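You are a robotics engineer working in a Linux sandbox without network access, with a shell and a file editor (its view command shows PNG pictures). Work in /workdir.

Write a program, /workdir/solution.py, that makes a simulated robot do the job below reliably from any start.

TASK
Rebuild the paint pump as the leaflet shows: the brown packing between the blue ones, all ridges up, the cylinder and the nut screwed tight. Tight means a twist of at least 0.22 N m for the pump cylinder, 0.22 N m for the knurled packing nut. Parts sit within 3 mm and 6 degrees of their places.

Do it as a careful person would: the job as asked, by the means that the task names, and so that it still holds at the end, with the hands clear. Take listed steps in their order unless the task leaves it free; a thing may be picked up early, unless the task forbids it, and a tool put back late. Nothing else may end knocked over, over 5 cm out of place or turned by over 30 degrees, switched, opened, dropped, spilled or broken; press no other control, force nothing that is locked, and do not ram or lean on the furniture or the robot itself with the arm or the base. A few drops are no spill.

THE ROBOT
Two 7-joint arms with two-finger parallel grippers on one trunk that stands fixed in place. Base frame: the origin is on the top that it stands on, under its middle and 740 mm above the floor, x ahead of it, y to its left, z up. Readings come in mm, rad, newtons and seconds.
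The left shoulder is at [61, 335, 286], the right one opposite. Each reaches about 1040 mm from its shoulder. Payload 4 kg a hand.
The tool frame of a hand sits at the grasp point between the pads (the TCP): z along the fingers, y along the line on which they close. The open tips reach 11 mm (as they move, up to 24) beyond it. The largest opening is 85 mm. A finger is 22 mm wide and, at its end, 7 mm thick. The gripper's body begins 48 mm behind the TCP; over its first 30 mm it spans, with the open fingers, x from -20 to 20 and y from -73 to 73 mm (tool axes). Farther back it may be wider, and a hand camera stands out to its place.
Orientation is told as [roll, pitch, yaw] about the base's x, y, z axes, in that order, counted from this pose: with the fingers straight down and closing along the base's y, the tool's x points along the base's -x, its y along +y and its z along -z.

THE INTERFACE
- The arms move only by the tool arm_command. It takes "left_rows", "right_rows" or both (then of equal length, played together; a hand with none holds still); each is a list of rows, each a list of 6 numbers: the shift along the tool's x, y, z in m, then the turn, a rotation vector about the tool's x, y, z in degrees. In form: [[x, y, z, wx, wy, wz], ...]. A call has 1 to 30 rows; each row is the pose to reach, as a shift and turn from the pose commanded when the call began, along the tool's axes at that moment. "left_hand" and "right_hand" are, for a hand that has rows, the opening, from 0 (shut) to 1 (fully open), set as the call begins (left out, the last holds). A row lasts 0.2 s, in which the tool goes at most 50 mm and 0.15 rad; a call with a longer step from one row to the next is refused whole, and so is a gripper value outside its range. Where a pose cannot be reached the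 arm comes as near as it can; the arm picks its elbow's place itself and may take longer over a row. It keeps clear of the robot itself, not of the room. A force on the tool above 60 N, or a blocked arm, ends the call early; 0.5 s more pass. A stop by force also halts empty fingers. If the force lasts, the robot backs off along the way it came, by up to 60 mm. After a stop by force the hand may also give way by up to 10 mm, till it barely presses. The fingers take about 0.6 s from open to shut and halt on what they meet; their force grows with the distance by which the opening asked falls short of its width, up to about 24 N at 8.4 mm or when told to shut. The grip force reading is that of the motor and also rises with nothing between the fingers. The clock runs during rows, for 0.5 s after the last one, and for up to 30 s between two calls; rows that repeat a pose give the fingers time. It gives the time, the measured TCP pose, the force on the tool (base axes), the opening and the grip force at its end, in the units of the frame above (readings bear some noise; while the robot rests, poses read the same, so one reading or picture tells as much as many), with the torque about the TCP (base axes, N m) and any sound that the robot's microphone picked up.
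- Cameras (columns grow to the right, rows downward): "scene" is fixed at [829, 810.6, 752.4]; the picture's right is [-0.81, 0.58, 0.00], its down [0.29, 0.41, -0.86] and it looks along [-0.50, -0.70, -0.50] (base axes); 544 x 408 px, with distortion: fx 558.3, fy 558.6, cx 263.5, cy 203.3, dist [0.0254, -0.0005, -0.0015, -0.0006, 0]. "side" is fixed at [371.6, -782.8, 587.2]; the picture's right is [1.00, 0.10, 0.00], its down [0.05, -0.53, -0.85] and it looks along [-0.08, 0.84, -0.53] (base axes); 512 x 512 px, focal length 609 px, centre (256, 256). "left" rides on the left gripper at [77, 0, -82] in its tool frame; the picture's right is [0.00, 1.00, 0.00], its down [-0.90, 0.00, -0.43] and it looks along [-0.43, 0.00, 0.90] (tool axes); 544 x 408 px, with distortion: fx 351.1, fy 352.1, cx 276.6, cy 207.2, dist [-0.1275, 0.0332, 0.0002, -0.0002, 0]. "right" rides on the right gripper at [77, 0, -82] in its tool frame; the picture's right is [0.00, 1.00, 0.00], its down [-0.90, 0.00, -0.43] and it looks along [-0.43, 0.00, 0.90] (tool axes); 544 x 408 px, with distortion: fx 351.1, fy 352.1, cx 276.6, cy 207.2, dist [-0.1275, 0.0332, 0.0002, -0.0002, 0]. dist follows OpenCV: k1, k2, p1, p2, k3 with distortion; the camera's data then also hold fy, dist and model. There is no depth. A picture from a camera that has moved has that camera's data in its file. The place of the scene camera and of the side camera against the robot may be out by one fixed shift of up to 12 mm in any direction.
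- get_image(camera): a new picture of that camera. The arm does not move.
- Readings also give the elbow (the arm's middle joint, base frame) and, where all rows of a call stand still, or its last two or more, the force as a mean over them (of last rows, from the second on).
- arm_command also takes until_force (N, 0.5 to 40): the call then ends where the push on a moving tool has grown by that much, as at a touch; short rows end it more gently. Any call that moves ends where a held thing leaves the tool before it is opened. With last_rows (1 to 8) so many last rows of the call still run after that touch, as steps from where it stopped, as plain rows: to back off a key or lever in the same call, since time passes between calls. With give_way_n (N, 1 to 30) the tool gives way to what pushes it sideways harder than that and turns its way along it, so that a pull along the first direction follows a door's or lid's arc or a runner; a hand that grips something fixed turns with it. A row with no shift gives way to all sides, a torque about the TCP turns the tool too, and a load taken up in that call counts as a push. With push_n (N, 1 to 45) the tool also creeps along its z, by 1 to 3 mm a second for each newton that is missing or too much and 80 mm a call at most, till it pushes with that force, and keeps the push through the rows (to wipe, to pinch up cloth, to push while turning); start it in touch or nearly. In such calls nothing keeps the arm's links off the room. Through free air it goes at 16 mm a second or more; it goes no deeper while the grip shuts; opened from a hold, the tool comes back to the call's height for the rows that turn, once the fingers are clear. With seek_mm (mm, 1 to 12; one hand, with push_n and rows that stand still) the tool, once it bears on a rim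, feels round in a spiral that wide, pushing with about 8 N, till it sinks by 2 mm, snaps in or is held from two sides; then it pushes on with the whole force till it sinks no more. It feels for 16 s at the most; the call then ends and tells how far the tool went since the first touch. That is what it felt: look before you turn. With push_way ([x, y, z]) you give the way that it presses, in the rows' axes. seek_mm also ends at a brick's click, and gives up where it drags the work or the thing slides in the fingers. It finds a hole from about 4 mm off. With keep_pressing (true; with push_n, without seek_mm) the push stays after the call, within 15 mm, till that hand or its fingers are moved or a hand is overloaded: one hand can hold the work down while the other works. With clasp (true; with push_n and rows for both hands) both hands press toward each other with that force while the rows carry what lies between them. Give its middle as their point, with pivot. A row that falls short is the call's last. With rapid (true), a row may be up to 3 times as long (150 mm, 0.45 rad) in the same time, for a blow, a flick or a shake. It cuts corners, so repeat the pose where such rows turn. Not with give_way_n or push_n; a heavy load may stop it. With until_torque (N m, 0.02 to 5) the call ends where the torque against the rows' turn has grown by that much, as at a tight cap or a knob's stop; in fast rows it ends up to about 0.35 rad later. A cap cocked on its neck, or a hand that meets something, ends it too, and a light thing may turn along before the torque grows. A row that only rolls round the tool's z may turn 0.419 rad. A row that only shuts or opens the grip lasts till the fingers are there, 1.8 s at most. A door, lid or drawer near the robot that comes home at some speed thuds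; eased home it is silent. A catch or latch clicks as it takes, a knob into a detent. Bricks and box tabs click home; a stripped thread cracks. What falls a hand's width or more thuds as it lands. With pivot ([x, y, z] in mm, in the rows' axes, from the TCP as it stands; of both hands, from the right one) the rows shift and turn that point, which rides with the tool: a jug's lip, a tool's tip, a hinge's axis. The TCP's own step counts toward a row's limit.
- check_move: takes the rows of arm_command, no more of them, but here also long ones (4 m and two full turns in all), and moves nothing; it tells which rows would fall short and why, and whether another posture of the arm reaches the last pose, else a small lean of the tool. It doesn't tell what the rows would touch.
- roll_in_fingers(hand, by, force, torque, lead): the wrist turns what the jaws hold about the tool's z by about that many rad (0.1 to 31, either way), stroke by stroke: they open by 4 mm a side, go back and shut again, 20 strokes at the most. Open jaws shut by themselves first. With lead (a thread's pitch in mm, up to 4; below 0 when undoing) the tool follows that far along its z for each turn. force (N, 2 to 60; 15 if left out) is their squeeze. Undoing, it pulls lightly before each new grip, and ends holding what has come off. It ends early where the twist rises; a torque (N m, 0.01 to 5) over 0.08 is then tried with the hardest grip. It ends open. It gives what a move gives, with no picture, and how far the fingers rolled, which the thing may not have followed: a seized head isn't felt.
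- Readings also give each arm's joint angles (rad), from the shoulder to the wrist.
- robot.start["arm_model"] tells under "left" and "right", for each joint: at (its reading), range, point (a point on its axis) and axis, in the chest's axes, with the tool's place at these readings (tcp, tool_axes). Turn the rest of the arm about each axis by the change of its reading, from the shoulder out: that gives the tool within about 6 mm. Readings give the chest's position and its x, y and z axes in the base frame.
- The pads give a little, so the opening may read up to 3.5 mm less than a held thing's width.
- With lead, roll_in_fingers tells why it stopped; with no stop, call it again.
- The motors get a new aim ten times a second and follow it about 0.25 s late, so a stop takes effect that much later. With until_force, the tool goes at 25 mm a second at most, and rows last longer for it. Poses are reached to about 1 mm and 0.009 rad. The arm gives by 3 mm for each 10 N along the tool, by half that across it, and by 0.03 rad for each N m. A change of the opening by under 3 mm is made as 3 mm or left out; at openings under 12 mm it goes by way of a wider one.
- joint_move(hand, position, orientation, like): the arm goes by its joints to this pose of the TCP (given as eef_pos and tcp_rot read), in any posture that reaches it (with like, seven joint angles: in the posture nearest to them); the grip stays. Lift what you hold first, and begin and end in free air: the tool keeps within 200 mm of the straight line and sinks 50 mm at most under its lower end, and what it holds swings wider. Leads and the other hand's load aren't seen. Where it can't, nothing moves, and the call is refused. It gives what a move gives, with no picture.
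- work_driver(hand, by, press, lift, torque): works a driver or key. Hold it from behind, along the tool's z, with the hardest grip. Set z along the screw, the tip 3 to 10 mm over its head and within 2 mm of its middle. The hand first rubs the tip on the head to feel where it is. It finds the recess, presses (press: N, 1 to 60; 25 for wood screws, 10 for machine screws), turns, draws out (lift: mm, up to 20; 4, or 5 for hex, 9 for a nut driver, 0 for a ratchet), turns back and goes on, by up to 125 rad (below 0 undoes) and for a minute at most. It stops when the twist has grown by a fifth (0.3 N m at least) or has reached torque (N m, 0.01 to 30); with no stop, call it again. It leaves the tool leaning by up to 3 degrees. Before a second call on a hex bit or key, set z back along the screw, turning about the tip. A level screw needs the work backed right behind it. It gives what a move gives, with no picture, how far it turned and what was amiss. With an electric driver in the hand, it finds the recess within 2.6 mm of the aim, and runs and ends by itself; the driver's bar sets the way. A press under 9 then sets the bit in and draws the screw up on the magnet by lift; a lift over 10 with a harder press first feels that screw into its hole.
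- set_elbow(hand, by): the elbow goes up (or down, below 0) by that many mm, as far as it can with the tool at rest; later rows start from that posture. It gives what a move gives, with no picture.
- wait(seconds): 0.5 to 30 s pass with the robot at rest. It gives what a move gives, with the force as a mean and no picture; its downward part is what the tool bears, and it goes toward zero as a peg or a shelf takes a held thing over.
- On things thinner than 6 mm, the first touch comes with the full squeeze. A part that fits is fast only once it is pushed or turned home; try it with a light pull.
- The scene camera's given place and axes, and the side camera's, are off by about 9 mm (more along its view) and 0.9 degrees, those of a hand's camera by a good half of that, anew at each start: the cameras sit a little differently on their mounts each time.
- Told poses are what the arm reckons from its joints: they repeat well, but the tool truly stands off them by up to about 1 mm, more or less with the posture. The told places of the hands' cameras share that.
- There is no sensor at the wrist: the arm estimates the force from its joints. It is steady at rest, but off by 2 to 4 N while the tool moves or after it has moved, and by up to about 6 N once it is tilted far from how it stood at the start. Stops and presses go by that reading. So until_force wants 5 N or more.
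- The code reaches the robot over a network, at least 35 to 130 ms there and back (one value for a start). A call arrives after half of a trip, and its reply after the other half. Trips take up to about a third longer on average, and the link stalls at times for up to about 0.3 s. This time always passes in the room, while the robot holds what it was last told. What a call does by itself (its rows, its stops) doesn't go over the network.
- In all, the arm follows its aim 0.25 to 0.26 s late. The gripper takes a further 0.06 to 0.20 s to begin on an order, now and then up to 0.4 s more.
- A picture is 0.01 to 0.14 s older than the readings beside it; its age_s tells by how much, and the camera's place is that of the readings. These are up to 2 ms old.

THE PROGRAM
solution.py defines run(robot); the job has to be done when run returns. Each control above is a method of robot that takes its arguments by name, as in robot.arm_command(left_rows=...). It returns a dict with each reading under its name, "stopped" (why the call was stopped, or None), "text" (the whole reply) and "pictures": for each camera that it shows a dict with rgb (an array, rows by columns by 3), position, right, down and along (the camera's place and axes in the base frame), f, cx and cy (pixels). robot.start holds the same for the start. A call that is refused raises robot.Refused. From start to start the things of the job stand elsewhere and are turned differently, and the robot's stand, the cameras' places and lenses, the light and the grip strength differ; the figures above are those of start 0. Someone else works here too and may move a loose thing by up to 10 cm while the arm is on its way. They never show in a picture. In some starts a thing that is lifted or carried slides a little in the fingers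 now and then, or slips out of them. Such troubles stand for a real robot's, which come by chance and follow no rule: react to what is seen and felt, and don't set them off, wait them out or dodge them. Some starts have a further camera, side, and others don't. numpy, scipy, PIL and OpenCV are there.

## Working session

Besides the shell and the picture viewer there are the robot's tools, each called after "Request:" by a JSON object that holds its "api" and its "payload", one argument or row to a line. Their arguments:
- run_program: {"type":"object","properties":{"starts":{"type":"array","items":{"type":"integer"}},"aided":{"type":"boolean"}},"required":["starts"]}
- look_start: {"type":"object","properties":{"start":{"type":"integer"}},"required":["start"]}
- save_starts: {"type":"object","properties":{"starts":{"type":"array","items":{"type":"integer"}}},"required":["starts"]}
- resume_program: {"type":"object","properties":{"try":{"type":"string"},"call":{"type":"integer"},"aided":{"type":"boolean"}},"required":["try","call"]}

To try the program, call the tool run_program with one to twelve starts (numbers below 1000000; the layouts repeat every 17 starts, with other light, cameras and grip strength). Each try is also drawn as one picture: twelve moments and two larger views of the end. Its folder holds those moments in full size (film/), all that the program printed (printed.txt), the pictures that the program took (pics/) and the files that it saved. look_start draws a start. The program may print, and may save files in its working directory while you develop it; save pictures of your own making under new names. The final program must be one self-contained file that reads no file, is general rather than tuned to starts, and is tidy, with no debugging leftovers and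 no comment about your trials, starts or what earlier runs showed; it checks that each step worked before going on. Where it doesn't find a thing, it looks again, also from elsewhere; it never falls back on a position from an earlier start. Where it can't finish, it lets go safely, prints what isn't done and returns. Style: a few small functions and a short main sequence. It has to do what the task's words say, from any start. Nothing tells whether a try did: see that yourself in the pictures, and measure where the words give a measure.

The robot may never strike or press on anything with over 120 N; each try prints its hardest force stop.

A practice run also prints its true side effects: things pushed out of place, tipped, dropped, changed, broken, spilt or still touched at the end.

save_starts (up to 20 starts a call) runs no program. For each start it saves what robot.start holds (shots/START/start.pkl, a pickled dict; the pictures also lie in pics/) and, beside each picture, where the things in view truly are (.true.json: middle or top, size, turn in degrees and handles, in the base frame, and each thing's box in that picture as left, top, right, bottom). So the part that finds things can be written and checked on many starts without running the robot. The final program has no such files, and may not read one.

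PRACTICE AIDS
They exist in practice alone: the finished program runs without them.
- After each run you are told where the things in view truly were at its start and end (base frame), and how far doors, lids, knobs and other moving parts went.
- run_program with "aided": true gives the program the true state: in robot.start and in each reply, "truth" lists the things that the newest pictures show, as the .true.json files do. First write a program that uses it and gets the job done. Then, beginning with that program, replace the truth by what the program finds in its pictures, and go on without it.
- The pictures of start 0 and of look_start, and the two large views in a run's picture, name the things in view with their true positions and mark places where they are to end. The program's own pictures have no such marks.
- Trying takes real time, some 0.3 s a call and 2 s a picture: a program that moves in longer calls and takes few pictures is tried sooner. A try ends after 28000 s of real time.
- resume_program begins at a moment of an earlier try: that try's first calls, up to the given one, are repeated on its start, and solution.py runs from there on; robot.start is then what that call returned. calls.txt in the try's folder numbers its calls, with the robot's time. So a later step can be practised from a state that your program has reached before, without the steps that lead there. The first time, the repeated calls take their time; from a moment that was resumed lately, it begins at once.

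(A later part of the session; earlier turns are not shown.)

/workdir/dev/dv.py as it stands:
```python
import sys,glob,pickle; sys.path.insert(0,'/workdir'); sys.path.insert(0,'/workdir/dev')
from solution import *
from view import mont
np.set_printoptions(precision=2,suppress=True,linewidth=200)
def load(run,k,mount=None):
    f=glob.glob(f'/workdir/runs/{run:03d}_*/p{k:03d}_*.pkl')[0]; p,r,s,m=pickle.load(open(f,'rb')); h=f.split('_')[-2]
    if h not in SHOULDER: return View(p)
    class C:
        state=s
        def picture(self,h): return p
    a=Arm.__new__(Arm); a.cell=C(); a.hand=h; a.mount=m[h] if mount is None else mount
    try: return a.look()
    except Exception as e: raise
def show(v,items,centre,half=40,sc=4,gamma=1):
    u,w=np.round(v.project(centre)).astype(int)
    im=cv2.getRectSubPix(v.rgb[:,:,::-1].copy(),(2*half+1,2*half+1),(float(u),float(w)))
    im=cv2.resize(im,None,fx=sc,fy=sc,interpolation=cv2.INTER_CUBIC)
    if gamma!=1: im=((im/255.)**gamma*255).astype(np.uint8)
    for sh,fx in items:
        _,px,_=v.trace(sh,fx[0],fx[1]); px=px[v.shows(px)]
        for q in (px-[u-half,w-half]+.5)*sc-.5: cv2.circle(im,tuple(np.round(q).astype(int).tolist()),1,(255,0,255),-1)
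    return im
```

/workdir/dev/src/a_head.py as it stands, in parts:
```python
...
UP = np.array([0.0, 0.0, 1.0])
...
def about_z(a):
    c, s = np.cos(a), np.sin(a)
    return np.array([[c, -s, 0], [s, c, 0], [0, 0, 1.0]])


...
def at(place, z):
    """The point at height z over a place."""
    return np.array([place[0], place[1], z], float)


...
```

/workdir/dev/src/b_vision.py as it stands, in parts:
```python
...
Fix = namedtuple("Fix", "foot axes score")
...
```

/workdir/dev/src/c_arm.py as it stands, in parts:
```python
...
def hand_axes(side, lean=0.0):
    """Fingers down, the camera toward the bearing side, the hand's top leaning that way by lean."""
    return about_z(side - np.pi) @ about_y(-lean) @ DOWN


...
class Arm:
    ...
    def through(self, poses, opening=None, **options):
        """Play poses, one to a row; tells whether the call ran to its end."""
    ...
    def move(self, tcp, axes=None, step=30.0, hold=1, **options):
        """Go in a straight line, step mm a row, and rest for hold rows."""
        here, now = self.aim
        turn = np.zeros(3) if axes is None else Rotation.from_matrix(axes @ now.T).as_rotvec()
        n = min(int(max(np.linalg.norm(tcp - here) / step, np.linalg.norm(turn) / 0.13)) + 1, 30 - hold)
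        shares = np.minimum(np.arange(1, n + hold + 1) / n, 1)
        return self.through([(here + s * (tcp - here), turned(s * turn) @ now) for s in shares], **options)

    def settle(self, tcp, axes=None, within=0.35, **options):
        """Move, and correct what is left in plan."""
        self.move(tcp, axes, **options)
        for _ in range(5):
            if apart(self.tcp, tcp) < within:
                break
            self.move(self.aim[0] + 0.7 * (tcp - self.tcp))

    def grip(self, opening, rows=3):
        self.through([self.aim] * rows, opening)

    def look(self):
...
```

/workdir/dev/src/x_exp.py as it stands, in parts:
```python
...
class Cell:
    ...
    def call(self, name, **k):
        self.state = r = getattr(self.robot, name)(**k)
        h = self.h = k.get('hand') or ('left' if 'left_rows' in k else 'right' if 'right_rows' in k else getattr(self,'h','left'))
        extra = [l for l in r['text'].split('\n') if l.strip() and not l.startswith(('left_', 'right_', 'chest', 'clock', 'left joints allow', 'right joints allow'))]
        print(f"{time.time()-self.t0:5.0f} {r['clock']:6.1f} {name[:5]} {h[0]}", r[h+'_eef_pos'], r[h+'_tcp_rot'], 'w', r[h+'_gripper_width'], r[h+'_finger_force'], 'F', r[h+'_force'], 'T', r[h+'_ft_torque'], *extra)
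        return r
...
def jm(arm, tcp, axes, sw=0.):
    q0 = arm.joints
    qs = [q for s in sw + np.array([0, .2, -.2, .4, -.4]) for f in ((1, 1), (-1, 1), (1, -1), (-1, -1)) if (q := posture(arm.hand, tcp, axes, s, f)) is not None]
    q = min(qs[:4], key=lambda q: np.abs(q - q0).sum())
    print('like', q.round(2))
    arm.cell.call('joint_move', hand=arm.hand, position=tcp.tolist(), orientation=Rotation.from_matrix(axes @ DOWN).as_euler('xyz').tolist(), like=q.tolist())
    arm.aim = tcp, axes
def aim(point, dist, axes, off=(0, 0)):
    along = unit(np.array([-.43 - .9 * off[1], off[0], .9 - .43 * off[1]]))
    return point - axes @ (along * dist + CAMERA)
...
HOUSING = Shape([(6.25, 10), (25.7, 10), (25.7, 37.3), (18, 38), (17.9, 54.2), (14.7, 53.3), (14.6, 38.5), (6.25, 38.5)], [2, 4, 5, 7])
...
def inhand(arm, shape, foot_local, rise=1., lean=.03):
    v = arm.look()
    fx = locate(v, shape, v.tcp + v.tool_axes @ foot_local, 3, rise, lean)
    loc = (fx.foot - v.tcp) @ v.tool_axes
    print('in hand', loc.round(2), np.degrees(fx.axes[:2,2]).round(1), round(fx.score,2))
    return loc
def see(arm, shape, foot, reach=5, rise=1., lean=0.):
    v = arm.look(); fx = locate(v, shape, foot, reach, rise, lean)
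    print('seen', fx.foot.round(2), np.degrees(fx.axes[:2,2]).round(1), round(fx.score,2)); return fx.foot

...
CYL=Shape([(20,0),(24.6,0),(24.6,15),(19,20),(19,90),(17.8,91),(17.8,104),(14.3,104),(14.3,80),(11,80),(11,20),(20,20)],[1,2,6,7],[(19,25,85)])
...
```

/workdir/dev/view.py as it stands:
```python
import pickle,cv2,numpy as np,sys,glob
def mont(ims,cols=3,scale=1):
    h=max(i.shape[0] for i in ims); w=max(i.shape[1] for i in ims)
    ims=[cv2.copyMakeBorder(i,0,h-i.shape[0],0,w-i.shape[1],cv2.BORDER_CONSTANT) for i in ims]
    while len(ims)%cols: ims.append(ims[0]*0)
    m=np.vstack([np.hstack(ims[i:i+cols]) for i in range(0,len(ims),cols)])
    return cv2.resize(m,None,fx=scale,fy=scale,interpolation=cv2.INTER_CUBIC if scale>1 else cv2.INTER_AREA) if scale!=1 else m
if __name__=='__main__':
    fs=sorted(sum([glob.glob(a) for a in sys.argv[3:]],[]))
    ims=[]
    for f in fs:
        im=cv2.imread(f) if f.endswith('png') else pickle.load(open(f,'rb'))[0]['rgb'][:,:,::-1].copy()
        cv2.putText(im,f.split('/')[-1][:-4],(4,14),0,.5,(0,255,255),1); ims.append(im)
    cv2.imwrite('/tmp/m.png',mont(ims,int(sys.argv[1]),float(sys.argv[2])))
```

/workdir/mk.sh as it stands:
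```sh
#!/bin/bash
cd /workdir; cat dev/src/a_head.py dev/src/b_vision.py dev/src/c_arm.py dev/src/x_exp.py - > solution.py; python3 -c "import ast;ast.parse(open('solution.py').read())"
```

View /tmp/m.png

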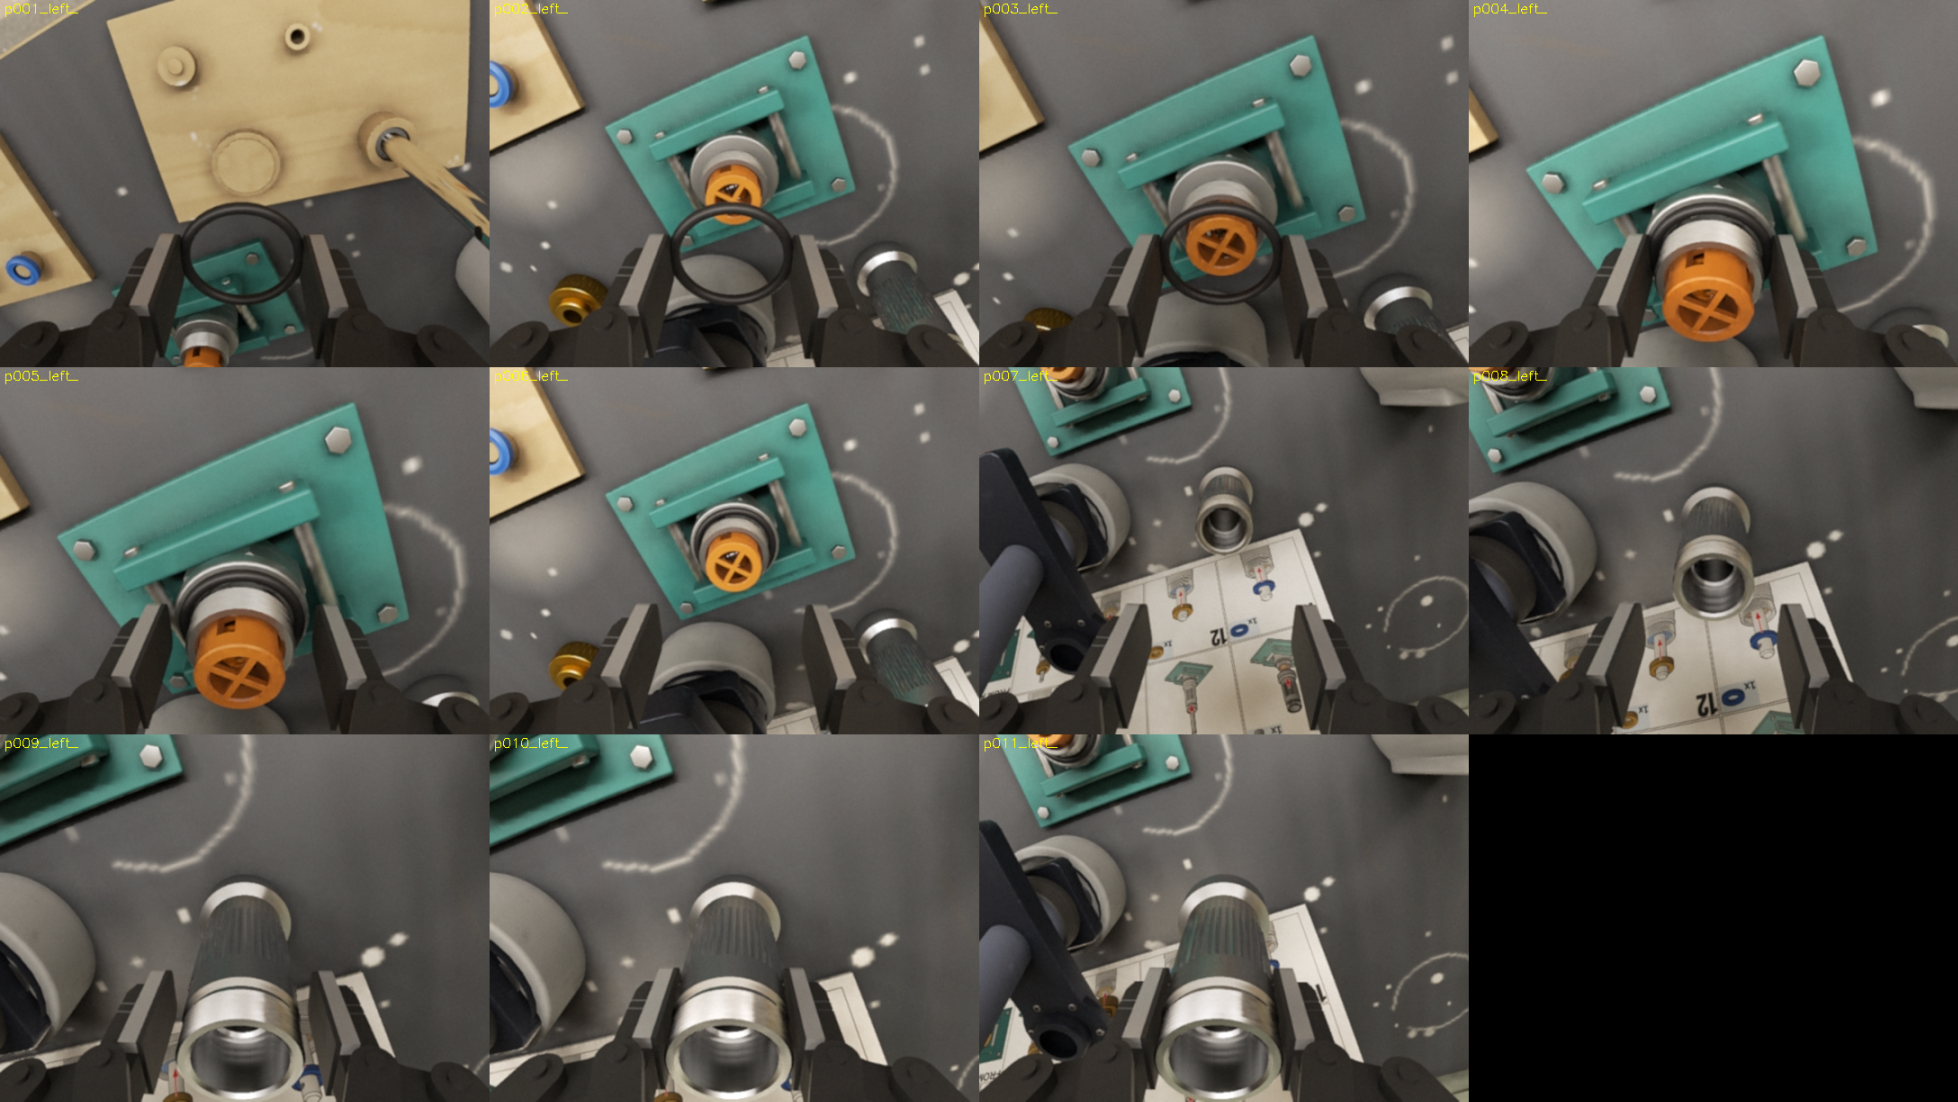

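```bash
cd /workdir/dev && cat > m7.py <<'E'
from dv import *
ims=[]
for k in (7,8,9,10):
    v=load(12,k); fx=Fix(np.array([-20.2,-144.4,0]),np.eye(3),0)
    ims.append(show(v,[(CYL,fx)],fx.foot+UP*70,*{7:(65,7),8:(91,5),9:(150,3),10:(150,3)}[k]))
cv2.imwrite('/tmp/m.png',mont(ims[:3],3))
E
python3 m7.py; cd ..; ./mk.sh <<'E'
def run(robot):
    c=Cell(robot); L,R=c.arms['left'],c.arms['right']
    L.mount=np.r_[2.91,-1.04,6.44,np.radians([-.1,-.21,-.23])]
    ax=hand_axes(-.4); H=np.array([115.7,-69.6,0]); loc=np.array([0,0,90.])
    L.aim=L.tcp,hand_axes(-.3)
    L.move(at(L.tcp,230))
    jm(L,at(H,230),ax,-.2)
    loc=inhand(L,CYL,loc,0,0.02)
    H=see(L,HOUSING,H,rise=0)
    L.move(at(H,80)-ax@loc)
    L.settle(at(H,58)-ax@loc,step=5); L.look()
    L.move(at(H,36)-ax@loc,step=2.,until_force=8); L.look()
    c.call('wait',seconds=.5)
    for k in range(2):
        r=c.call('roll_in_fingers',hand='left',by=3.0,force=25,lead=2); L.look(); print(L.joints)
E
```

```text
(no output)
```

View /tmp/m.png

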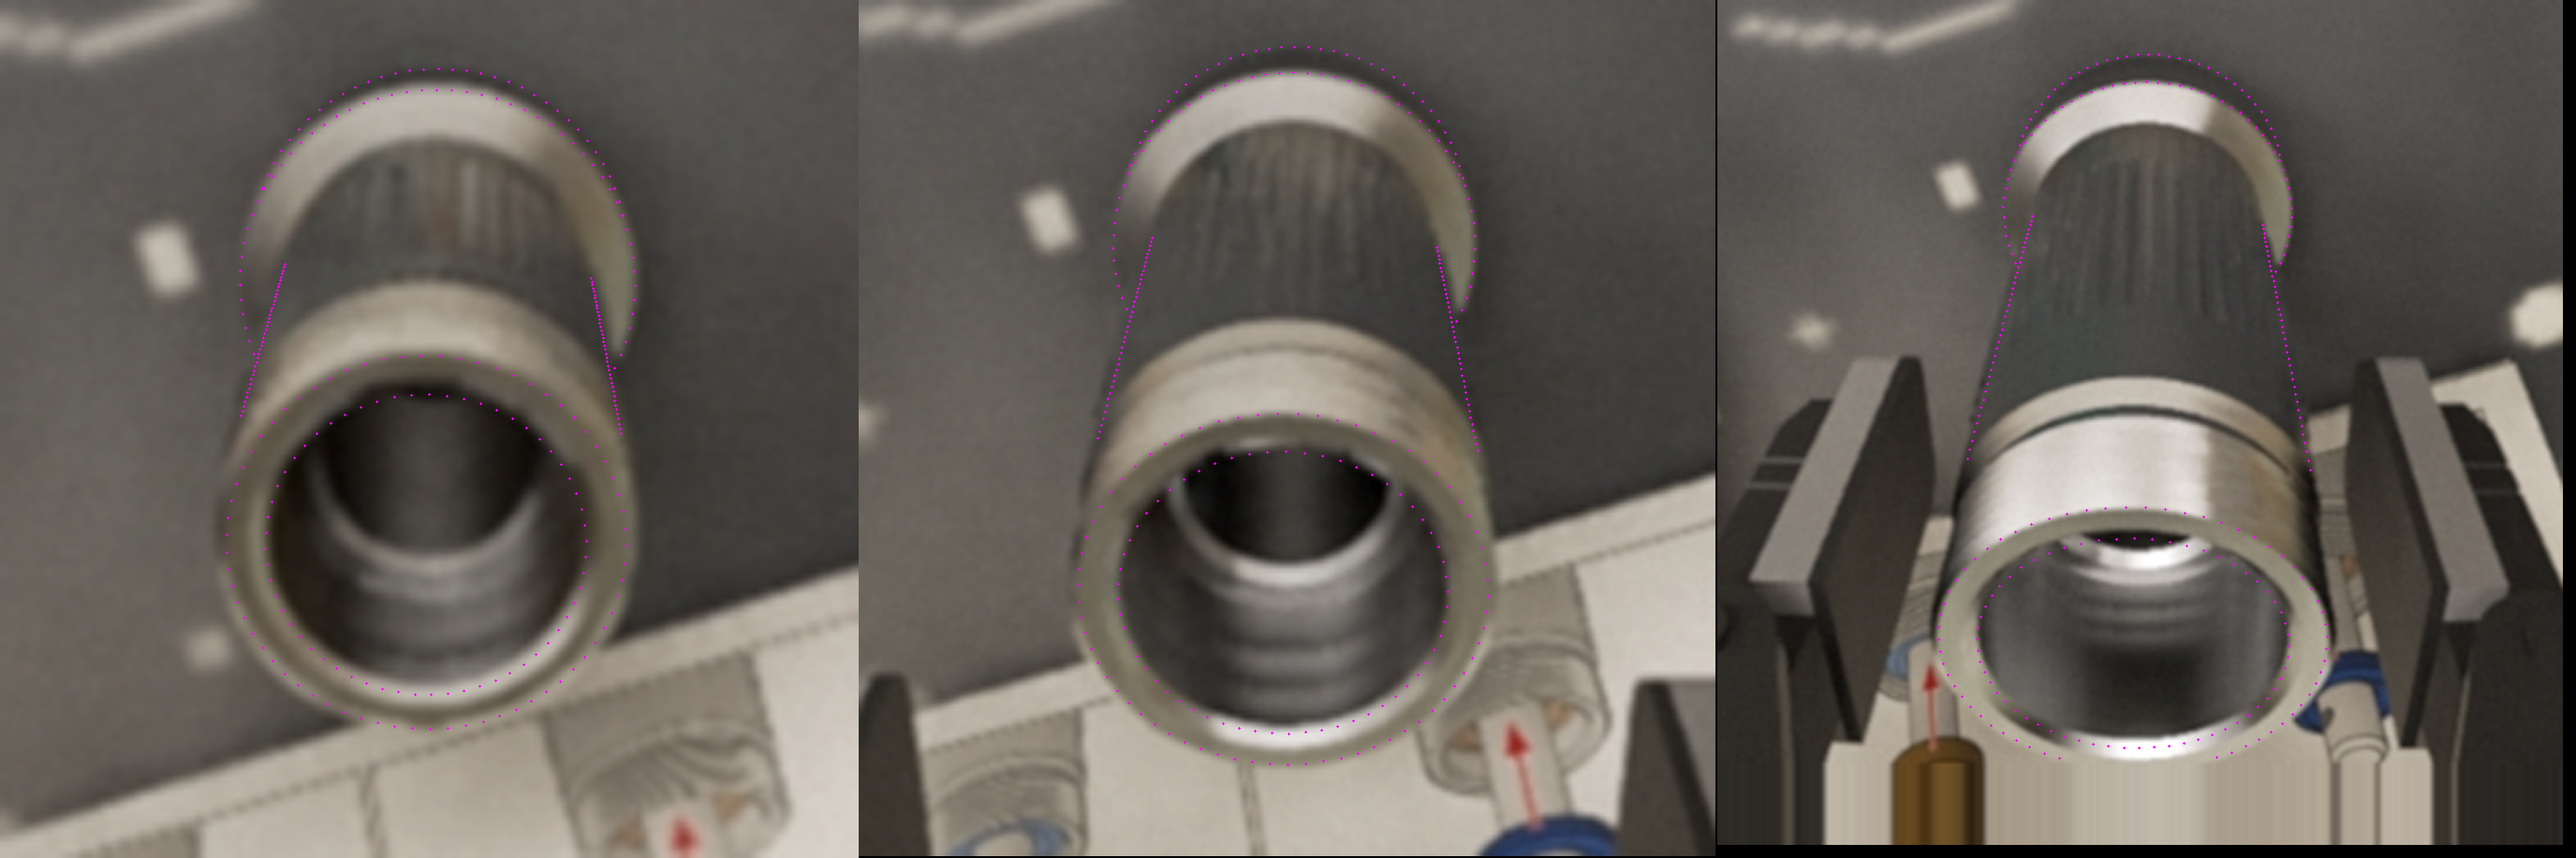

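Request:
{"api": "resume_program", "payload": {
  "try": "012_start0",
  "call": 166
}}

```text
start 0: the program ran to its end; ended at 227 s after 19 calls; force stops 0; side effects: none; picture: runs/013_start0/film.png
truly, at the start (base frame, mm): valve seat middle [306.0, -144.0, 22.0], turned 80.0 degrees; valve ball middle [294.0, -213.0, 26.0], turned 80.0 degrees; ball guide middle [282.0, -282.0, 21.0], turned 80.0 degrees; black seal middle [235.0, -157.0, 21.0], turned 80.0 degrees; piston rod middle [217.0, -245.0, 70.0], turned 80.0 degrees; green gland middle [302.0, 171.0, 22.0], turned 87.0 degrees; blue packing middle [224.0, 45.0, 21.0], turned 87.0 degrees; brown packing middle [298.0, 106.0, 21.0], turned 87.0 degrees; blue packing middle [228.0, 110.0, 21.0], turned 87.0 degrees; brass gland middle [232.0, 174.0, 23.0], turned 87.0 degrees; pump cylinder middle [-21.0, -145.0, 52.0], turned 69.0 degrees; knurled packing nut middle [48.0, 109.0, 13.0], turned 65.0 degrees; packing board middle [263.0, 108.0, 11.0], turned 87.0 degrees; valve parts board middle [260.0, -207.0, 15.0], turned 80.0 degrees
truly, at the end (base frame, mm): black seal middle [115.0, -70.0, 40.0], turned 80.0 degrees; piston rod middle [217.0, -245.0, 70.0], turned 80.0 degrees; green gland middle [302.0, 171.0, 22.0], turned 87.0 degrees; blue packing middle [224.0, 45.0, 21.0], turned 87.0 degrees; brown packing middle [298.0, 106.0, 21.0], turned 87.0 degrees; blue packing middle [228.0, 110.0, 21.0], turned 87.0 degrees; brass gland middle [232.0, 174.0, 23.0], turned 87.0 degrees; pump cylinder middle [115.0, -70.0, 99.0], turned 79.0 degrees; knurled packing nut middle [48.0, 109.0, 13.0], turned 65.0 degrees; valve parts board middle [259.0, -207.0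, 15.0], turned 80.0 degrees; packing board middle [263.0, 108.0, 11.0], turned 87.0 degrees; leaflet middle [-181.0, 3.0, 133.0], turned 92.0 degrees
    2  185.4 arm_c l [-20.8, -144.0, 229.1] [0.0, -0.001, 2.842] w 38.8 23.1 F [0.8, 0.3, -6.3] T [-0.08, 0.09, 0.13]
like [ 1.03  0.34 -0.53  1.76  0.19  1.1  -1.23]
    8  187.9 joint l [115.3, -69.4, 230.0] [-0.007, -0.002, 2.742] w 38.8 23.2 F [-0.7, 0.7, -5.8] T [-0.05, -0.14, 0.28]
      picture 1 left
in hand [-3.2e-01 -8.0e-02  9.0e+01] [-0.1  0.5] 0.53
      picture 2 left
seen [113.21 -68.32   0.  ] [-0. -0.] 0.53
   14  189.6 arm_c l [113.5, -68.0, 170.1] [0.002, -0.003, 2.742] w 38.8 23.6 F [-0.3, 0.4, -6.5] T [-0.02, 0.09, 0.19]
   18  191.4 arm_c l [113.7, -68.1, 148.1] [0.002, -0.003, 2.742] w 38.8 23.9 F [0.1, 0.3, -5.1] T [-0.19, 0.06, 0.03]
   19  192.4 arm_c l [113.6, -68.1, 148.0] [0.002, -0.003, 2.742] w 38.8 23.9 F [0.2, 0.3, -4.8] T [-0.19, 0.07, 0.02]
   22  193.4 arm_c l [112.8, -68.8, 148.2] [0.002, -0.003, 2.742] w 38.8 24.1 F [-0.3, 0.8, -5.3] T [-0.23, -0.02, -0.01]
   24  194.4 arm_c l [113.8, -69.4, 147.1] [0.002, -0.003, 2.742] w 38.8 23.8 F [-0.1, 1.0, -5.6] T [-0.11, -0.02, -0.05]
   26  195.4 arm_c l [113.5, -67.8, 148.6] [0.002, -0.003, 2.742] w 38.8 23.9 F [0.0, 1.1, -6.7] T [-0.08, 0.15, 0.16]
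   28  196.4 arm_c l [113.0, -68.5, 147.3] [0.002, -0.003, 2.742] w 38.8 24.1 F [-0.8, 2.8, -6.1] T [-0.35, -0.11, -0.02]
      picture 3 left
   34  198.1 arm_c l [113.2, -68.6, 144.1] [0.0, -0.003, 2.742] w 38.8 24.1 F [-1.6, 2.4, -4.1] T [-0.23, -0.07, 0.24] stopped in row 5 (left hand): the force on the tool changed by as much as was asked; the commanded pose now lies on the row's line, as far along as the tool got
      picture 4 left
   39  199.3 wait l [113.2, -68.8, 144.3] [0.002, -0.003, 2.742] w 38.8 24.3 F [-1.4, 2.5, -4.4] T [-0.28, -0.04, 0.22]
   57  208.2 roll_ l [113.6, -70.3, 142.9] [-0.002, -0.001, -0.26] w 58.8 0.0 F [0.1, 1.6, -1.0] T [-0.05, 0.18, 0.11] fingers rolled: 3.002 strokes: 2
      picture 5 left
[ 0.742  0.696 -1.077  1.876  0.724  1.021  1.269]
   91  226.5 roll_ l [115.0, -69.2, 142.0] [0.002, -0.002, -1.17] w 58.5 0.0 F [0.8, 0.6, -0.2] T [-0.13, 0.33, 0.07] fingers rolled: 3.002 strokes: 3
      picture 6 left
[ 0.684  0.791 -1.225  1.878  0.843  1.112  2.068]
```

```bash
cd /workdir && python3 dev/view.py 3 1.1 'runs/013_start0/p*pkl'; tail -n 8 runs/013_start0/calls.txt; python3 - <<'E'
import pickle
print(pickle.load(open('/workdir/runs/013_start0/p006_left_.pkl','rb'))[2])
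E
```

```text
178 196.5 s get_image
179 198.1 s arm_command
180 198.2 s get_image
181 199.3 s wait
182 208.2 s roll_in_fingers
183 208.3 s get_image
184 226.5 s roll_in_fingers
185 226.6 s get_image
{'stopped': None, 'text': 'clock: 226.5\nleft_eef_pos: [115.0, -69.2, 142.0]\nleft_tcp_rot: [0.002, -0.002, -1.17]\nleft_force: [0.8, 0.6, -0.2]\nleft_mean force: [0.74, 0.54, -0.16]\nleft_ft_torque: [-0.13, 0.33, 0.07]\nleft_gripper_width: 58.5\nleft_finger_force: 0.0\nleft_joint angles: [0.684, 0.791, -1.225, 1.878, 0.843, 1.112, 2.068]\nleft_elbow: [294.0, 150.7, 586.0]\nright_eef_pos: [330.4, -620.1, 329.4]\nright_tcp_rot: [0.0, 0.005, -2.637]\nright_force: [0.9, 0.5, 0.1]\nright_mean force: [0.86, 0.47, 0.2]\nright_ft_torque: [0.12, 0.44, 0.01]\nright_gripper_width: 85.2\nright_finger_force: 0.1\nright_joint angles: [-1.306, 0.265, -0.627, 1.531, 0.152, 1.395, 1.173]\nright_elbow: [82.0, -434.8, 692.8]\nchest position: [-0.2, 0.0, 285.8]\nchest axes: [[1.0, 0.0, 0.0], [0.0, 1.0, 0.0], [0.0, 0.0, 1.0]]\nfingers rolled: 3.002\nstrokes: 3', 'clock': 226.5, 'left_eef_pos': [115.0, -69.2, 142.0], 'left_tcp_rot': [0.002, -0.002, -1.17], 'left_force': [0.8, 0.6, -0.2], 'left_mean force': [0.74, 0.54, -0.16], 'left_ft_torque': [-0.13, 0.33, 0.07], 'left_gripper_width': 58.5, 'left_finger_force': 0.0, 'left_joint angles': [0.684, 0.791, -1.225, 1.878, 0.843, 1.112, 2.068], 'left_elbow': [294.0, 150.7, 586.0], 'right_eef_pos': [330.4, -620.1, 329.4], 'right_tcp_rot': [0.0, 0.005, -2.637], 'right_force': [0.9, 0.5, 0.1], 'right_mean force': [0.86, 0.47, 0.2], 'right_ft_torque': [0.12, 0.44, 0.01], 'right_gripper_width': 85.2, 'right_finger_force': 0.1, 'right_joint angles': [-1.306, 0.265, -0.627, 1.531, 0.152, 1.395, 1.173], 'right_elbow': [82.0, -434.8, 692.8], 'chest position':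 [-0.2, 0.0, 285.8], 'chest axes': [[1.0, 0.0, 0.0], [0.0, 1.0, 0.0], [0.0, 0.0, 1.0]], 'fingers rolled': 3.002, 'strokes': 3}
```

View /tmp/m.png

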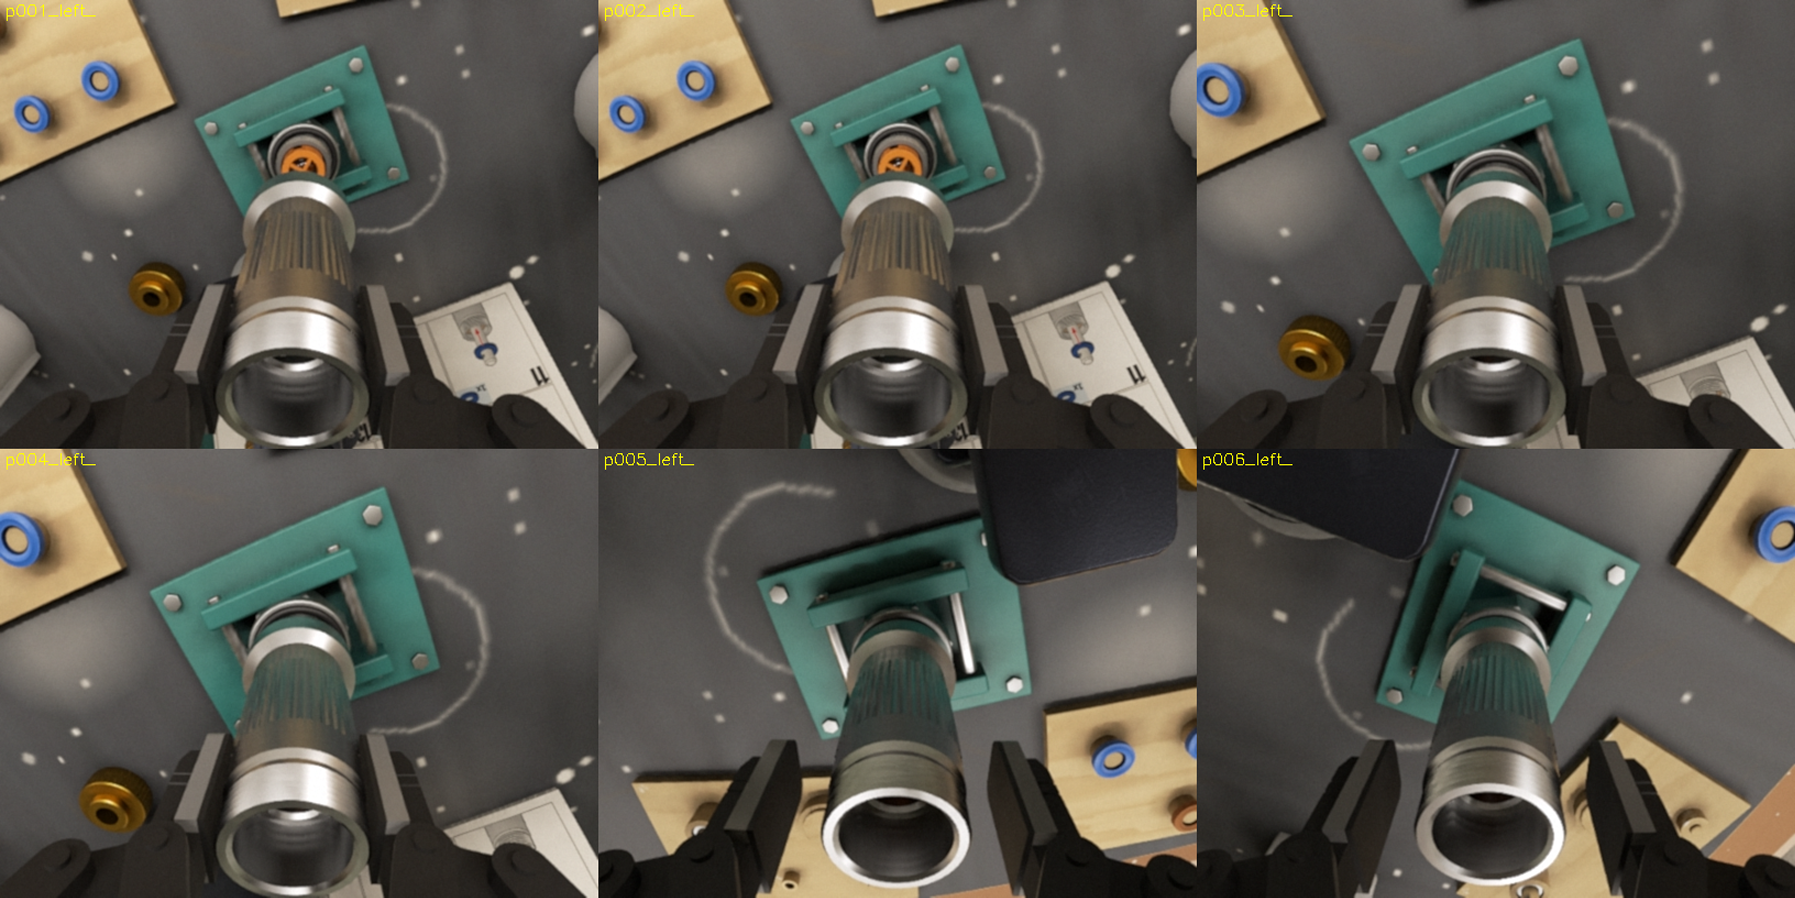

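View /workdir/runs/013_start0/film.png

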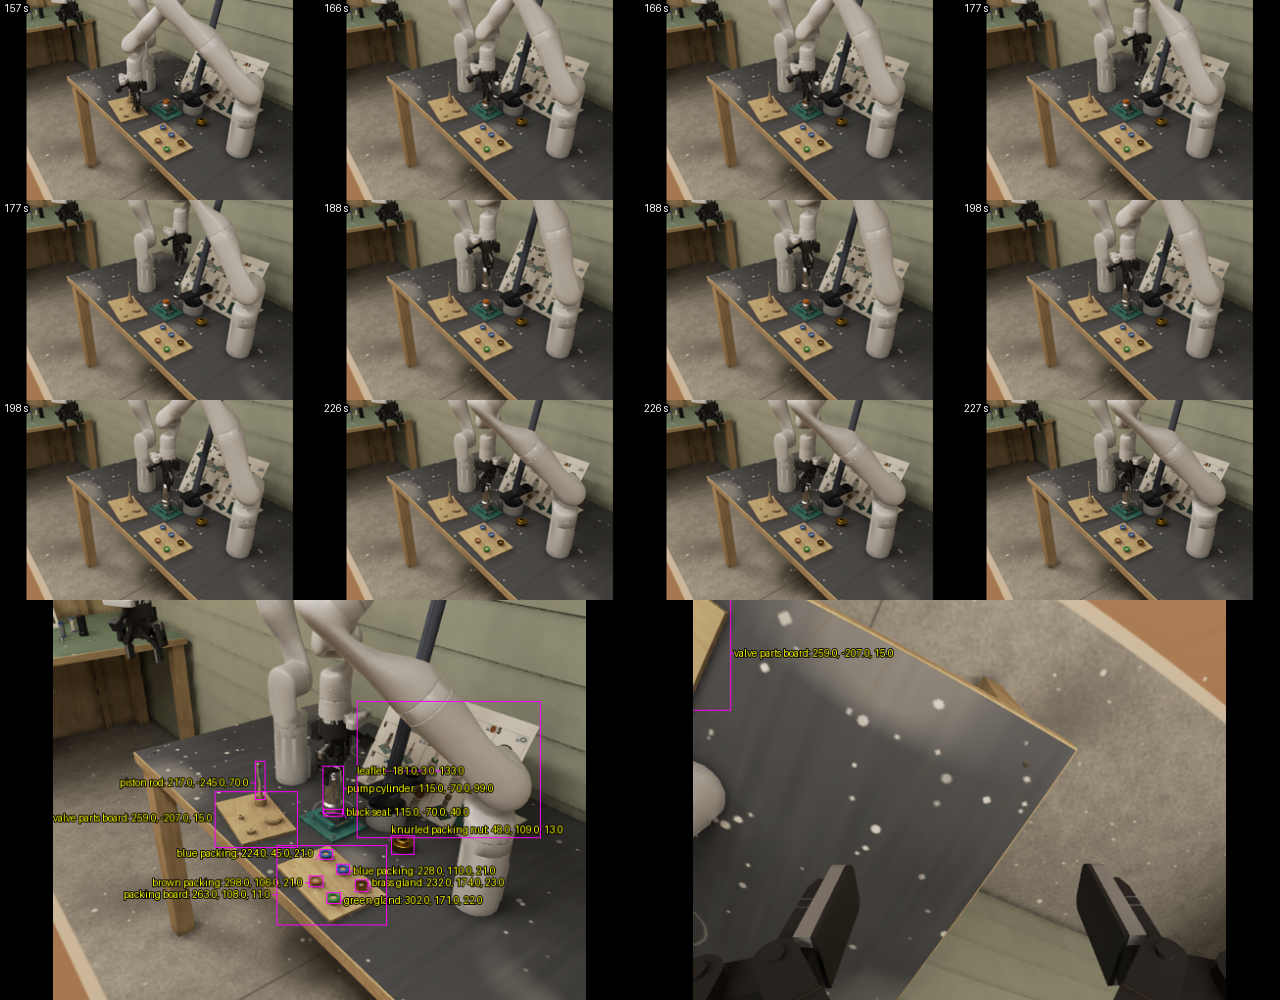

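```bash
cd /workdir && ./mk.sh <<'E'
def run(robot):
    c=Cell(robot); L,R=c.arms['left'],c.arms['right']
    L.mount=np.r_[2.91,-1.04,6.44,np.radians([-.1,-.21,-.23])]
    H=np.array([115.7,-69.6,0])
    L.move(at(H,200)); jm(L,at(H,200),hand_axes(1.0),-.2)
    see(L,CYL,at(H,47),rise=3)
    L.move(at(H,135),opening=48)
    for k in range(9):
        L.grip(0,1)
        ax=L.aim[1]
        poses=[(L.aim[0],about_z(-.35*i)@ax) for i in (1,2,3,4,5,6,6)]
        ok=L.through(poses,until_torque=.3)
        if not ok: c.call('wait',seconds=.5)
        L.grip(48,1)
        print(L.joints)
        p=L.aim[0]; back=Rotation.from_matrix(ax@L.aim[1].T).as_rotvec()[2]
        L.through([(p,about_z(back*i/6)@L.aim[1]) for i in (1,2,3,4,5,6)])
        L.move(at(H,135),hand_axes(1.0))
        see(L,CYL,at(H,45),rise=3)
        if not ok: break
E
```

```text
(no output)
```

Request:
{"api": "resume_program", "payload": {
  "try": "013_start0",
  "call": 184
}}

```text
start 0: the program ran to its end; ended at 306 s after 47 calls; force stops 0; side effects: none; picture: runs/014_start0/film.png
truly, at the start (base frame, mm): valve seat middle [306.0, -144.0, 22.0], turned 80.0 degrees; valve ball middle [294.0, -213.0, 26.0], turned 80.0 degrees; ball guide middle [282.0, -282.0, 21.0], turned 80.0 degrees; black seal middle [235.0, -157.0, 21.0], turned 80.0 degrees; piston rod middle [217.0, -245.0, 70.0], turned 80.0 degrees; green gland middle [302.0, 171.0, 22.0], turned 87.0 degrees; blue packing middle [224.0, 45.0, 21.0], turned 87.0 degrees; brown packing middle [298.0, 106.0, 21.0], turned 87.0 degrees; blue packing middle [228.0, 110.0, 21.0], turned 87.0 degrees; brass gland middle [232.0, 174.0, 23.0], turned 87.0 degrees; pump cylinder middle [-21.0, -145.0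, 52.0], turned 69.0 degrees; knurled packing nut middle [48.0, 109.0, 13.0], turned 65.0 degrees; packing board middle [263.0, 108.0, 11.0], turned 87.0 degrees; valve parts board middle [260.0, -207.0, 15.0], turned 80.0 degrees
truly, at the end (base frame, mm): black seal middle [115.0, -70.0, 40.0], turned 80.0 degrees; piston rod middle [217.0, -245.0, 70.0], turned 80.0 degrees; green gland middle [302.0, 171.0, 22.0], turned 87.0 degrees; blue packing middle [224.0, 45.0, 21.0], turned 87.0 degrees; brown packing middle [298.0, 106.0, 21.0], turned 87.0 degrees; blue packing middle [228.0, 110.0, 21.0], turned 87.0 degrees; brass gland middle [232.0, 174.0, 23.0], turned 87.0 degrees; pump cylinder middle [115.0, -70.0, 95.0], turned 22.0 degrees; knurled packing nut middle [48.0, 109.0, 13.0], turned 65.0 degrees; valve parts board middle [259.0, -207.0, 15.0], turned 80.0 degrees; packing board middle [263.0, 108.0, 11.0], turned 87.0 degrees; leaflet middle [-181.0, 3.0, 133.0], turned 92.0 degrees

   91  278.8 arm_c l [115.3, -69.2, 134.8] [0.0, 0.0, -2.142] w 48.5 0.0 F [-0.5, -1.0, -0.5] T [0.19, 0.11, 0.15]
      picture 5 left
seen [115.71 -68.74  45.49] [0. 0.] 0.6
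   95  280.5 arm_c l [115.6, -69.4, 134.9] [-0.002, 0.0, -2.142] w 37.6 23.6 F [1.0, -0.2, -0.5] T [-0.02, 0.26, 0.12]
  103  283.4 arm_c l [115.4, -69.7, 134.1] [-0.003, -0.005, 2.039] w 37.6 23.9 F [-0.6, -0.3, -2.2] T [-0.15, 0.02, 0.36]
  105  285.4 arm_c l [115.3, -69.5, 135.0] [0.003, -0.002, 2.038] w 48.5 0.1 F [-0.3, 1.2, -0.8] T [-0.17, 0.08, 0.23]
[ 0.911  0.565 -0.744  1.892  0.487  0.873 -0.796]
  109  287.5 arm_c l [115.6, -69.8, 134.9] [0.002, 0.002, -2.136] w 48.5 0.1 F [0.4, 0.7, 0.2] T [0.02, 0.15, 0.12]
  111  288.5 arm_c l [115.6, -69.7, 134.8] [0.002, 0.003, -2.14] w 48.5 0.0 F [1.0, 0.3, 0.7] T [0.06, 0.3, 0.05]
      picture 6 left
seen [117.37 -66.61  45.26] [-0. -0.] 0.61
  116  290.2 arm_c l [115.5, -69.6, 134.9] [0.002, 0.003, -2.14] w 37.6 23.5 F [0.6, -0.7, 0.9] T [0.12, 0.13, 0.17]
  124  293.1 arm_c l [115.4, -69.3, 134.0] [0.0, 0.0, 2.04] w 37.6 24.1 F [-0.6, -0.8, 1.5] T [0.1, 0.05, 0.19]
  127  295.1 arm_c l [115.3, -69.3, 134.8] [0.0, 0.0, 2.04] w 48.5 0.1 F [0.3, 0.2, -0.3] T [0.03, -0.01, 0.18]
[ 0.922  0.562 -0.733  1.892  0.483  0.873 -0.796]
  130  297.1 arm_c l [115.3, -69.6, 135.3] [0.0, -0.002, -2.14] w 48.5 0.1 F [-1.1, 1.7, -0.7] T [-0.2, -0.29, -0.03]
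  132  298.1 arm_c l [115.5, -69.6, 135.0] [0.0, -0.002, -2.141] w 48.5 0.1 F [-0.4, 0.4, -1.0] T [0.06, -0.04, -0.03]
      picture 7 left
seen [115.67 -69.13  43.88] [0. 0.] 0.59
  137  299.8 arm_c l [115.5, -69.6, 135.0] [0.0, -0.002, -2.141] w 37.6 23.9 F [0.0, -0.5, -1.0] T [0.06, -0.08, 0.01]
  143  301.5 arm_c l [115.3, -69.5, 134.5] [0.0, 0.004, -3.019] w 37.6 23.5 F [0.3, 0.2, 1.2] T [-0.19, 0.14, 0.11] stopped in row 3 (left hand): the torque grew by the amount asked; the commanded pose is now the measured one
  146  302.6 wait l [115.3, -69.5, 134.5] [0.0, 0.005, -3.018] w 37.6 23.5 F [-0.1, 1.3, 1.8] T [-0.22, 0.1, 0.11]
  148  303.6 arm_c l [115.2, -69.5, 134.4] [-0.002, 0.005, -3.018] w 48.5 0.1 F [0.1, 1.0, 1.4] T [-0.04, 0.18, 0.16]
[ 1.576  0.445  0.194  1.915 -0.11   0.792 -1.447]
  152  305.4 arm_c l [115.4, -69.8, 134.6] [0.003, 0.002, -2.14] w 48.5 0.1 F [0.8, 0.2, -0.6] T [-0.01, 0.39, 0.02]
  153  306.4 arm_c l [115.6, -69.8, 134.8] [0.003, 0.002, -2.143] w 48.5 0.0 F [1.0, 0.3, -0.4] T [-0.06, 0.42, 0.02]
      picture 8 left
seen [117.45 -66.74  44.21] [-0. -0.] 0.6
```

```bash
cd /workdir && cat runs/014_start0/printed.txt | grep -v picture | cut -c1-250 | head -70
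```

```text
    1  227.7 arm_c l [115.6, -69.7, 200.5] [0.002, -0.002, -1.169] w 58.5 0.0 F [0.2, 1.0, 0.6] T [0.04, 0.2, 0.04]
like [ 1.06  0.37 -0.5   1.81  0.21  1.01 -2.64]
   21  242.2 joint l [116.1, -69.3, 199.9] [0.0, -0.003, -2.145] w 58.5 0.0 F [1.0, 2.1, 0.5] T [-0.17, 0.25, 0.29]
seen [115.61 -69.28  46.55] [-0. -0.] 0.73
   25  243.7 arm_c l [115.9, -69.4, 134.4] [-0.002, -0.003, -2.145] w 48.5 0.2 F [0.6, 0.0, 0.3] T [0.09, 0.27, 0.15]
   28  245.4 arm_c l [115.8, -69.2, 135.4] [0.0, -0.003, -2.145] w 38.4 23.9 F [1.0, -0.6, 0.4] T [0.16, 0.32, 0.02]
   35  249.1 arm_c l [115.6, -69.7, 134.9] [-0.002, -0.002, 2.042] w 38.4 23.2 F [-0.3, -0.4, -0.1] T [0.18, 0.04, 0.05]
   37  250.1 arm_c l [115.7, -69.7, 134.9] [-0.002, -0.002, 2.044] w 48.5 0.1 F [0.1, 0.1, 0.2] T [0.14, 0.09, 0.13]
[ 0.712  0.764 -1.154  1.88   0.81   1.065 -1.107]
   41  252.2 arm_c l [115.1, -69.5, 134.6] [0.002, 0.002, -2.14] w 48.5 0.0 F [0.3, 0.7, 0.2] T [-0.11, 0.1, 0.07]
   42  253.2 arm_c l [115.6, -69.2, 134.5] [0.002, 0.003, -2.143] w 48.5 0.0 F [0.4, 0.6, 0.7] T [-0.11, 0.13, 0.1]
seen [115.82 -69.06  45.83] [-0.  0.] 0.6
   45  254.5 arm_c l [115.6, -69.3, 134.5] [0.002, 0.003, -2.143] w 38.4 24.3 F [0.5, 0.5, 0.2] T [-0.03, 0.14, 0.15]
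   51  257.6 arm_c l [115.5, -69.5, 134.1] [0.002, 0.003, 2.044] w 38.4 24.3 F [-0.6, 0.1, -0.7] T [-0.17, 0.3, 0.34]
   54  259.3 arm_c l [115.5, -69.5, 135.0] [0.002, 0.003, 2.044] w 47.9 0.2 F [-0.1, -0.5, -0.4] T [0.14, 0.16, 0.19]
[ 0.883  0.581 -0.794  1.894  0.531  0.887 -0.843]
   57  261.4 arm_c l [115.6, -70.1, 135.6] [0.002, 0.0, -2.138] w 47.9 0.2 F [-0.4, -0.2, 0.2] T [0.02, 0.09, 0.08]
   58  262.4 arm_c l [115.8, -69.9, 135.4] [0.0, 0.002, -2.141] w 47.9 0.0 F [0.1, -0.4, 0.1] T [0.11, 0.15, 0.15]
seen [115.64 -69.33  45.2 ] [-0.  0.] 0.59
   63  264.3 arm_c l [115.4, -69.7, 135.5] [-0.004, 0.002, -2.142] w 38.4 23.9 F [-0.4, 0.0, 3.1] T [0.2, 0.14, 0.3]
   69  266.6 arm_c l [115.5, -69.6, 134.5] [-0.002, 0.003, 2.041] w 37.6 23.8 F [-2.3, -0.2, 0.0] T [0.05, 0.03, 0.13]
   70  267.6 arm_c l [115.6, -69.7, 134.6] [-0.002, 0.003, 2.041] w 48.5 0.0 F [-1.5, -0.4, -0.2] T [-0.16, -0.04, 0.17]
[ 0.925  0.56  -0.728  1.894  0.487  0.867 -0.799]
   73  269.6 arm_c l [115.4, -70.2, 135.3] [0.002, -0.005, -2.135] w 48.5 0.0 F [0.0, 0.5, 0.4] T [-0.01, 0.2, 0.03]
   74  270.6 arm_c l [115.7, -69.9, 134.9] [0.0, -0.002, -2.14] w 48.5 0.0 F [0.4, -0.1, -0.5] T [0.15, 0.26, 0.17]
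seen [115.96 -68.8   46.1 ] [-0.  0.] 0.62
   79  272.4 arm_c l [115.5, -69.7, 134.9] [0.0, -0.003, -2.14] w 37.6 23.4 F [-0.6, 0.5, 0.5] T [0.1, 0.22, 0.12]
   85  274.8 arm_c l [115.4, -69.2, 134.3] [-0.003, 0.001, 2.035] w 37.6 23.3 F [-3.6, 1.0, -0.4] T [0.11, -0.13, 0.24]
   87  275.8 arm_c l [116.2, -69.7, 135.5] [-0.003, 0.002, 2.039] w 48.5 0.0 F [0.7, 1.0, -0.1] T [-0.03, 0.18, 0.1]
[ 0.925  0.56  -0.73   1.89   0.485  0.874 -0.794]
   90  277.8 arm_c l [115.1, -69.6, 135.1] [0.0, -0.002, -2.136] w 48.5 0.0 F [-1.2, -0.6, -1.1] T [0.17, -0.03, 0.15]
   91  278.8 arm_c l [115.3, -69.2, 134.8] [0.0, 0.0, -2.142] w 48.5 0.0 F [-0.5, -1.0, -0.5] T [0.19, 0.11, 0.15]
seen [115.71 -68.74  45.49] [0. 0.] 0.6
   95  280.5 arm_c l [115.6, -69.4, 134.9] [-0.002, 0.0, -2.142] w 37.6 23.6 F [1.0, -0.2, -0.5] T [-0.02, 0.26, 0.12]
  103  283.4 arm_c l [115.4, -69.7, 134.1] [-0.003, -0.005, 2.039] w 37.6 23.9 F [-0.6, -0.3, -2.2] T [-0.15, 0.02, 0.36]
  105  285.4 arm_c l [115.3, -69.5, 135.0] [0.003, -0.002, 2.038] w 48.5 0.1 F [-0.3, 1.2, -0.8] T [-0.17, 0.08, 0.23]
[ 0.911  0.565 -0.744  1.892  0.487  0.873 -0.796]
  109  287.5 arm_c l [115.6, -69.8, 134.9] [0.002, 0.002, -2.136] w 48.5 0.1 F [0.4, 0.7, 0.2] T [0.02, 0.15, 0.12]
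  111  288.5 arm_c l [115.6, -69.7, 134.8] [0.002, 0.003, -2.14] w 48.5 0.0 F [1.0, 0.3, 0.7] T [0.06, 0.3, 0.05]
seen [117.37 -66.61  45.26] [-0. -0.] 0.61
  116  290.2 arm_c l [115.5, -69.6, 134.9] [0.002, 0.003, -2.14] w 37.6 23.5 F [0.6, -0.7, 0.9] T [0.12, 0.13, 0.17]
  124  293.1 arm_c l [115.4, -69.3, 134.0] [0.0, 0.0, 2.04] w 37.6 24.1 F [-0.6, -0.8, 1.5] T [0.1, 0.05, 0.19]
  127  295.1 arm_c l [115.3, -69.3, 134.8] [0.0, 0.0, 2.04] w 48.5 0.1 F [0.3, 0.2, -0.3] T [0.03, -0.01, 0.18]
[ 0.922  0.562 -0.733  1.892  0.483  0.873 -0.796]
  130  297.1 arm_c l [115.3, -69.6, 135.3] [0.0, -0.002, -2.14] w 48.5 0.1 F [-1.1, 1.7, -0.7] T [-0.2, -0.29, -0.03]
  132  298.1 arm_c l [115.5, -69.6, 135.0] [0.0, -0.002, -2.141] w 48.5 0.1 F [-0.4, 0.4, -1.0] T [0.06, -0.04, -0.03]
seen [115.67 -69.13  43.88] [0. 0.] 0.59
  137  299.8 arm_c l [115.5, -69.6, 135.0] [0.0, -0.002, -2.141] w 37.6 23.9 F [0.0, -0.5, -1.0] T [0.06, -0.08, 0.01]
  143  301.5 arm_c l [115.3, -69.5, 134.5] [0.0, 0.004, -3.019] w 37.6 23.5 F [0.3, 0.2, 1.2] T [-0.19, 0.14, 0.11] stopped in row 3 (left hand): the torque grew by the amount asked; the commanded pose is now the measured one
  146  302.6 wait l [115.3, -69.5, 134.5] [0.0, 0.005, -3.018] w 37.6 23.5 F [-0.1, 1.3, 1.8] T [-0.22, 0.1, 0.11]
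  148  303.6 arm_c l [115.2, -69.5, 134.4] [-0.002, 0.005, -3.018] w 48.5 0.1 F [0.1, 1.0, 1.4] T [-0.04, 0.18, 0.16]
[ 1.576  0.445  0.194  1.915 -0.11   0.792 -1.447]
  152  305.4 arm_c l [115.4, -69.8, 134.6] [0.003, 0.002, -2.14] w 48.5 0.1 F [0.8, 0.2, -0.6] T [-0.01, 0.39, 0.02]
  153  306.4 arm_c l [115.6, -69.8, 134.8] [0.003, 0.002, -2.143] w 48.5 0.0 F [1.0, 0.3, -0.4] T [-0.06, 0.42, 0.02]
seen [117.45 -66.74  44.21] [-0. -0.] 0.6
```

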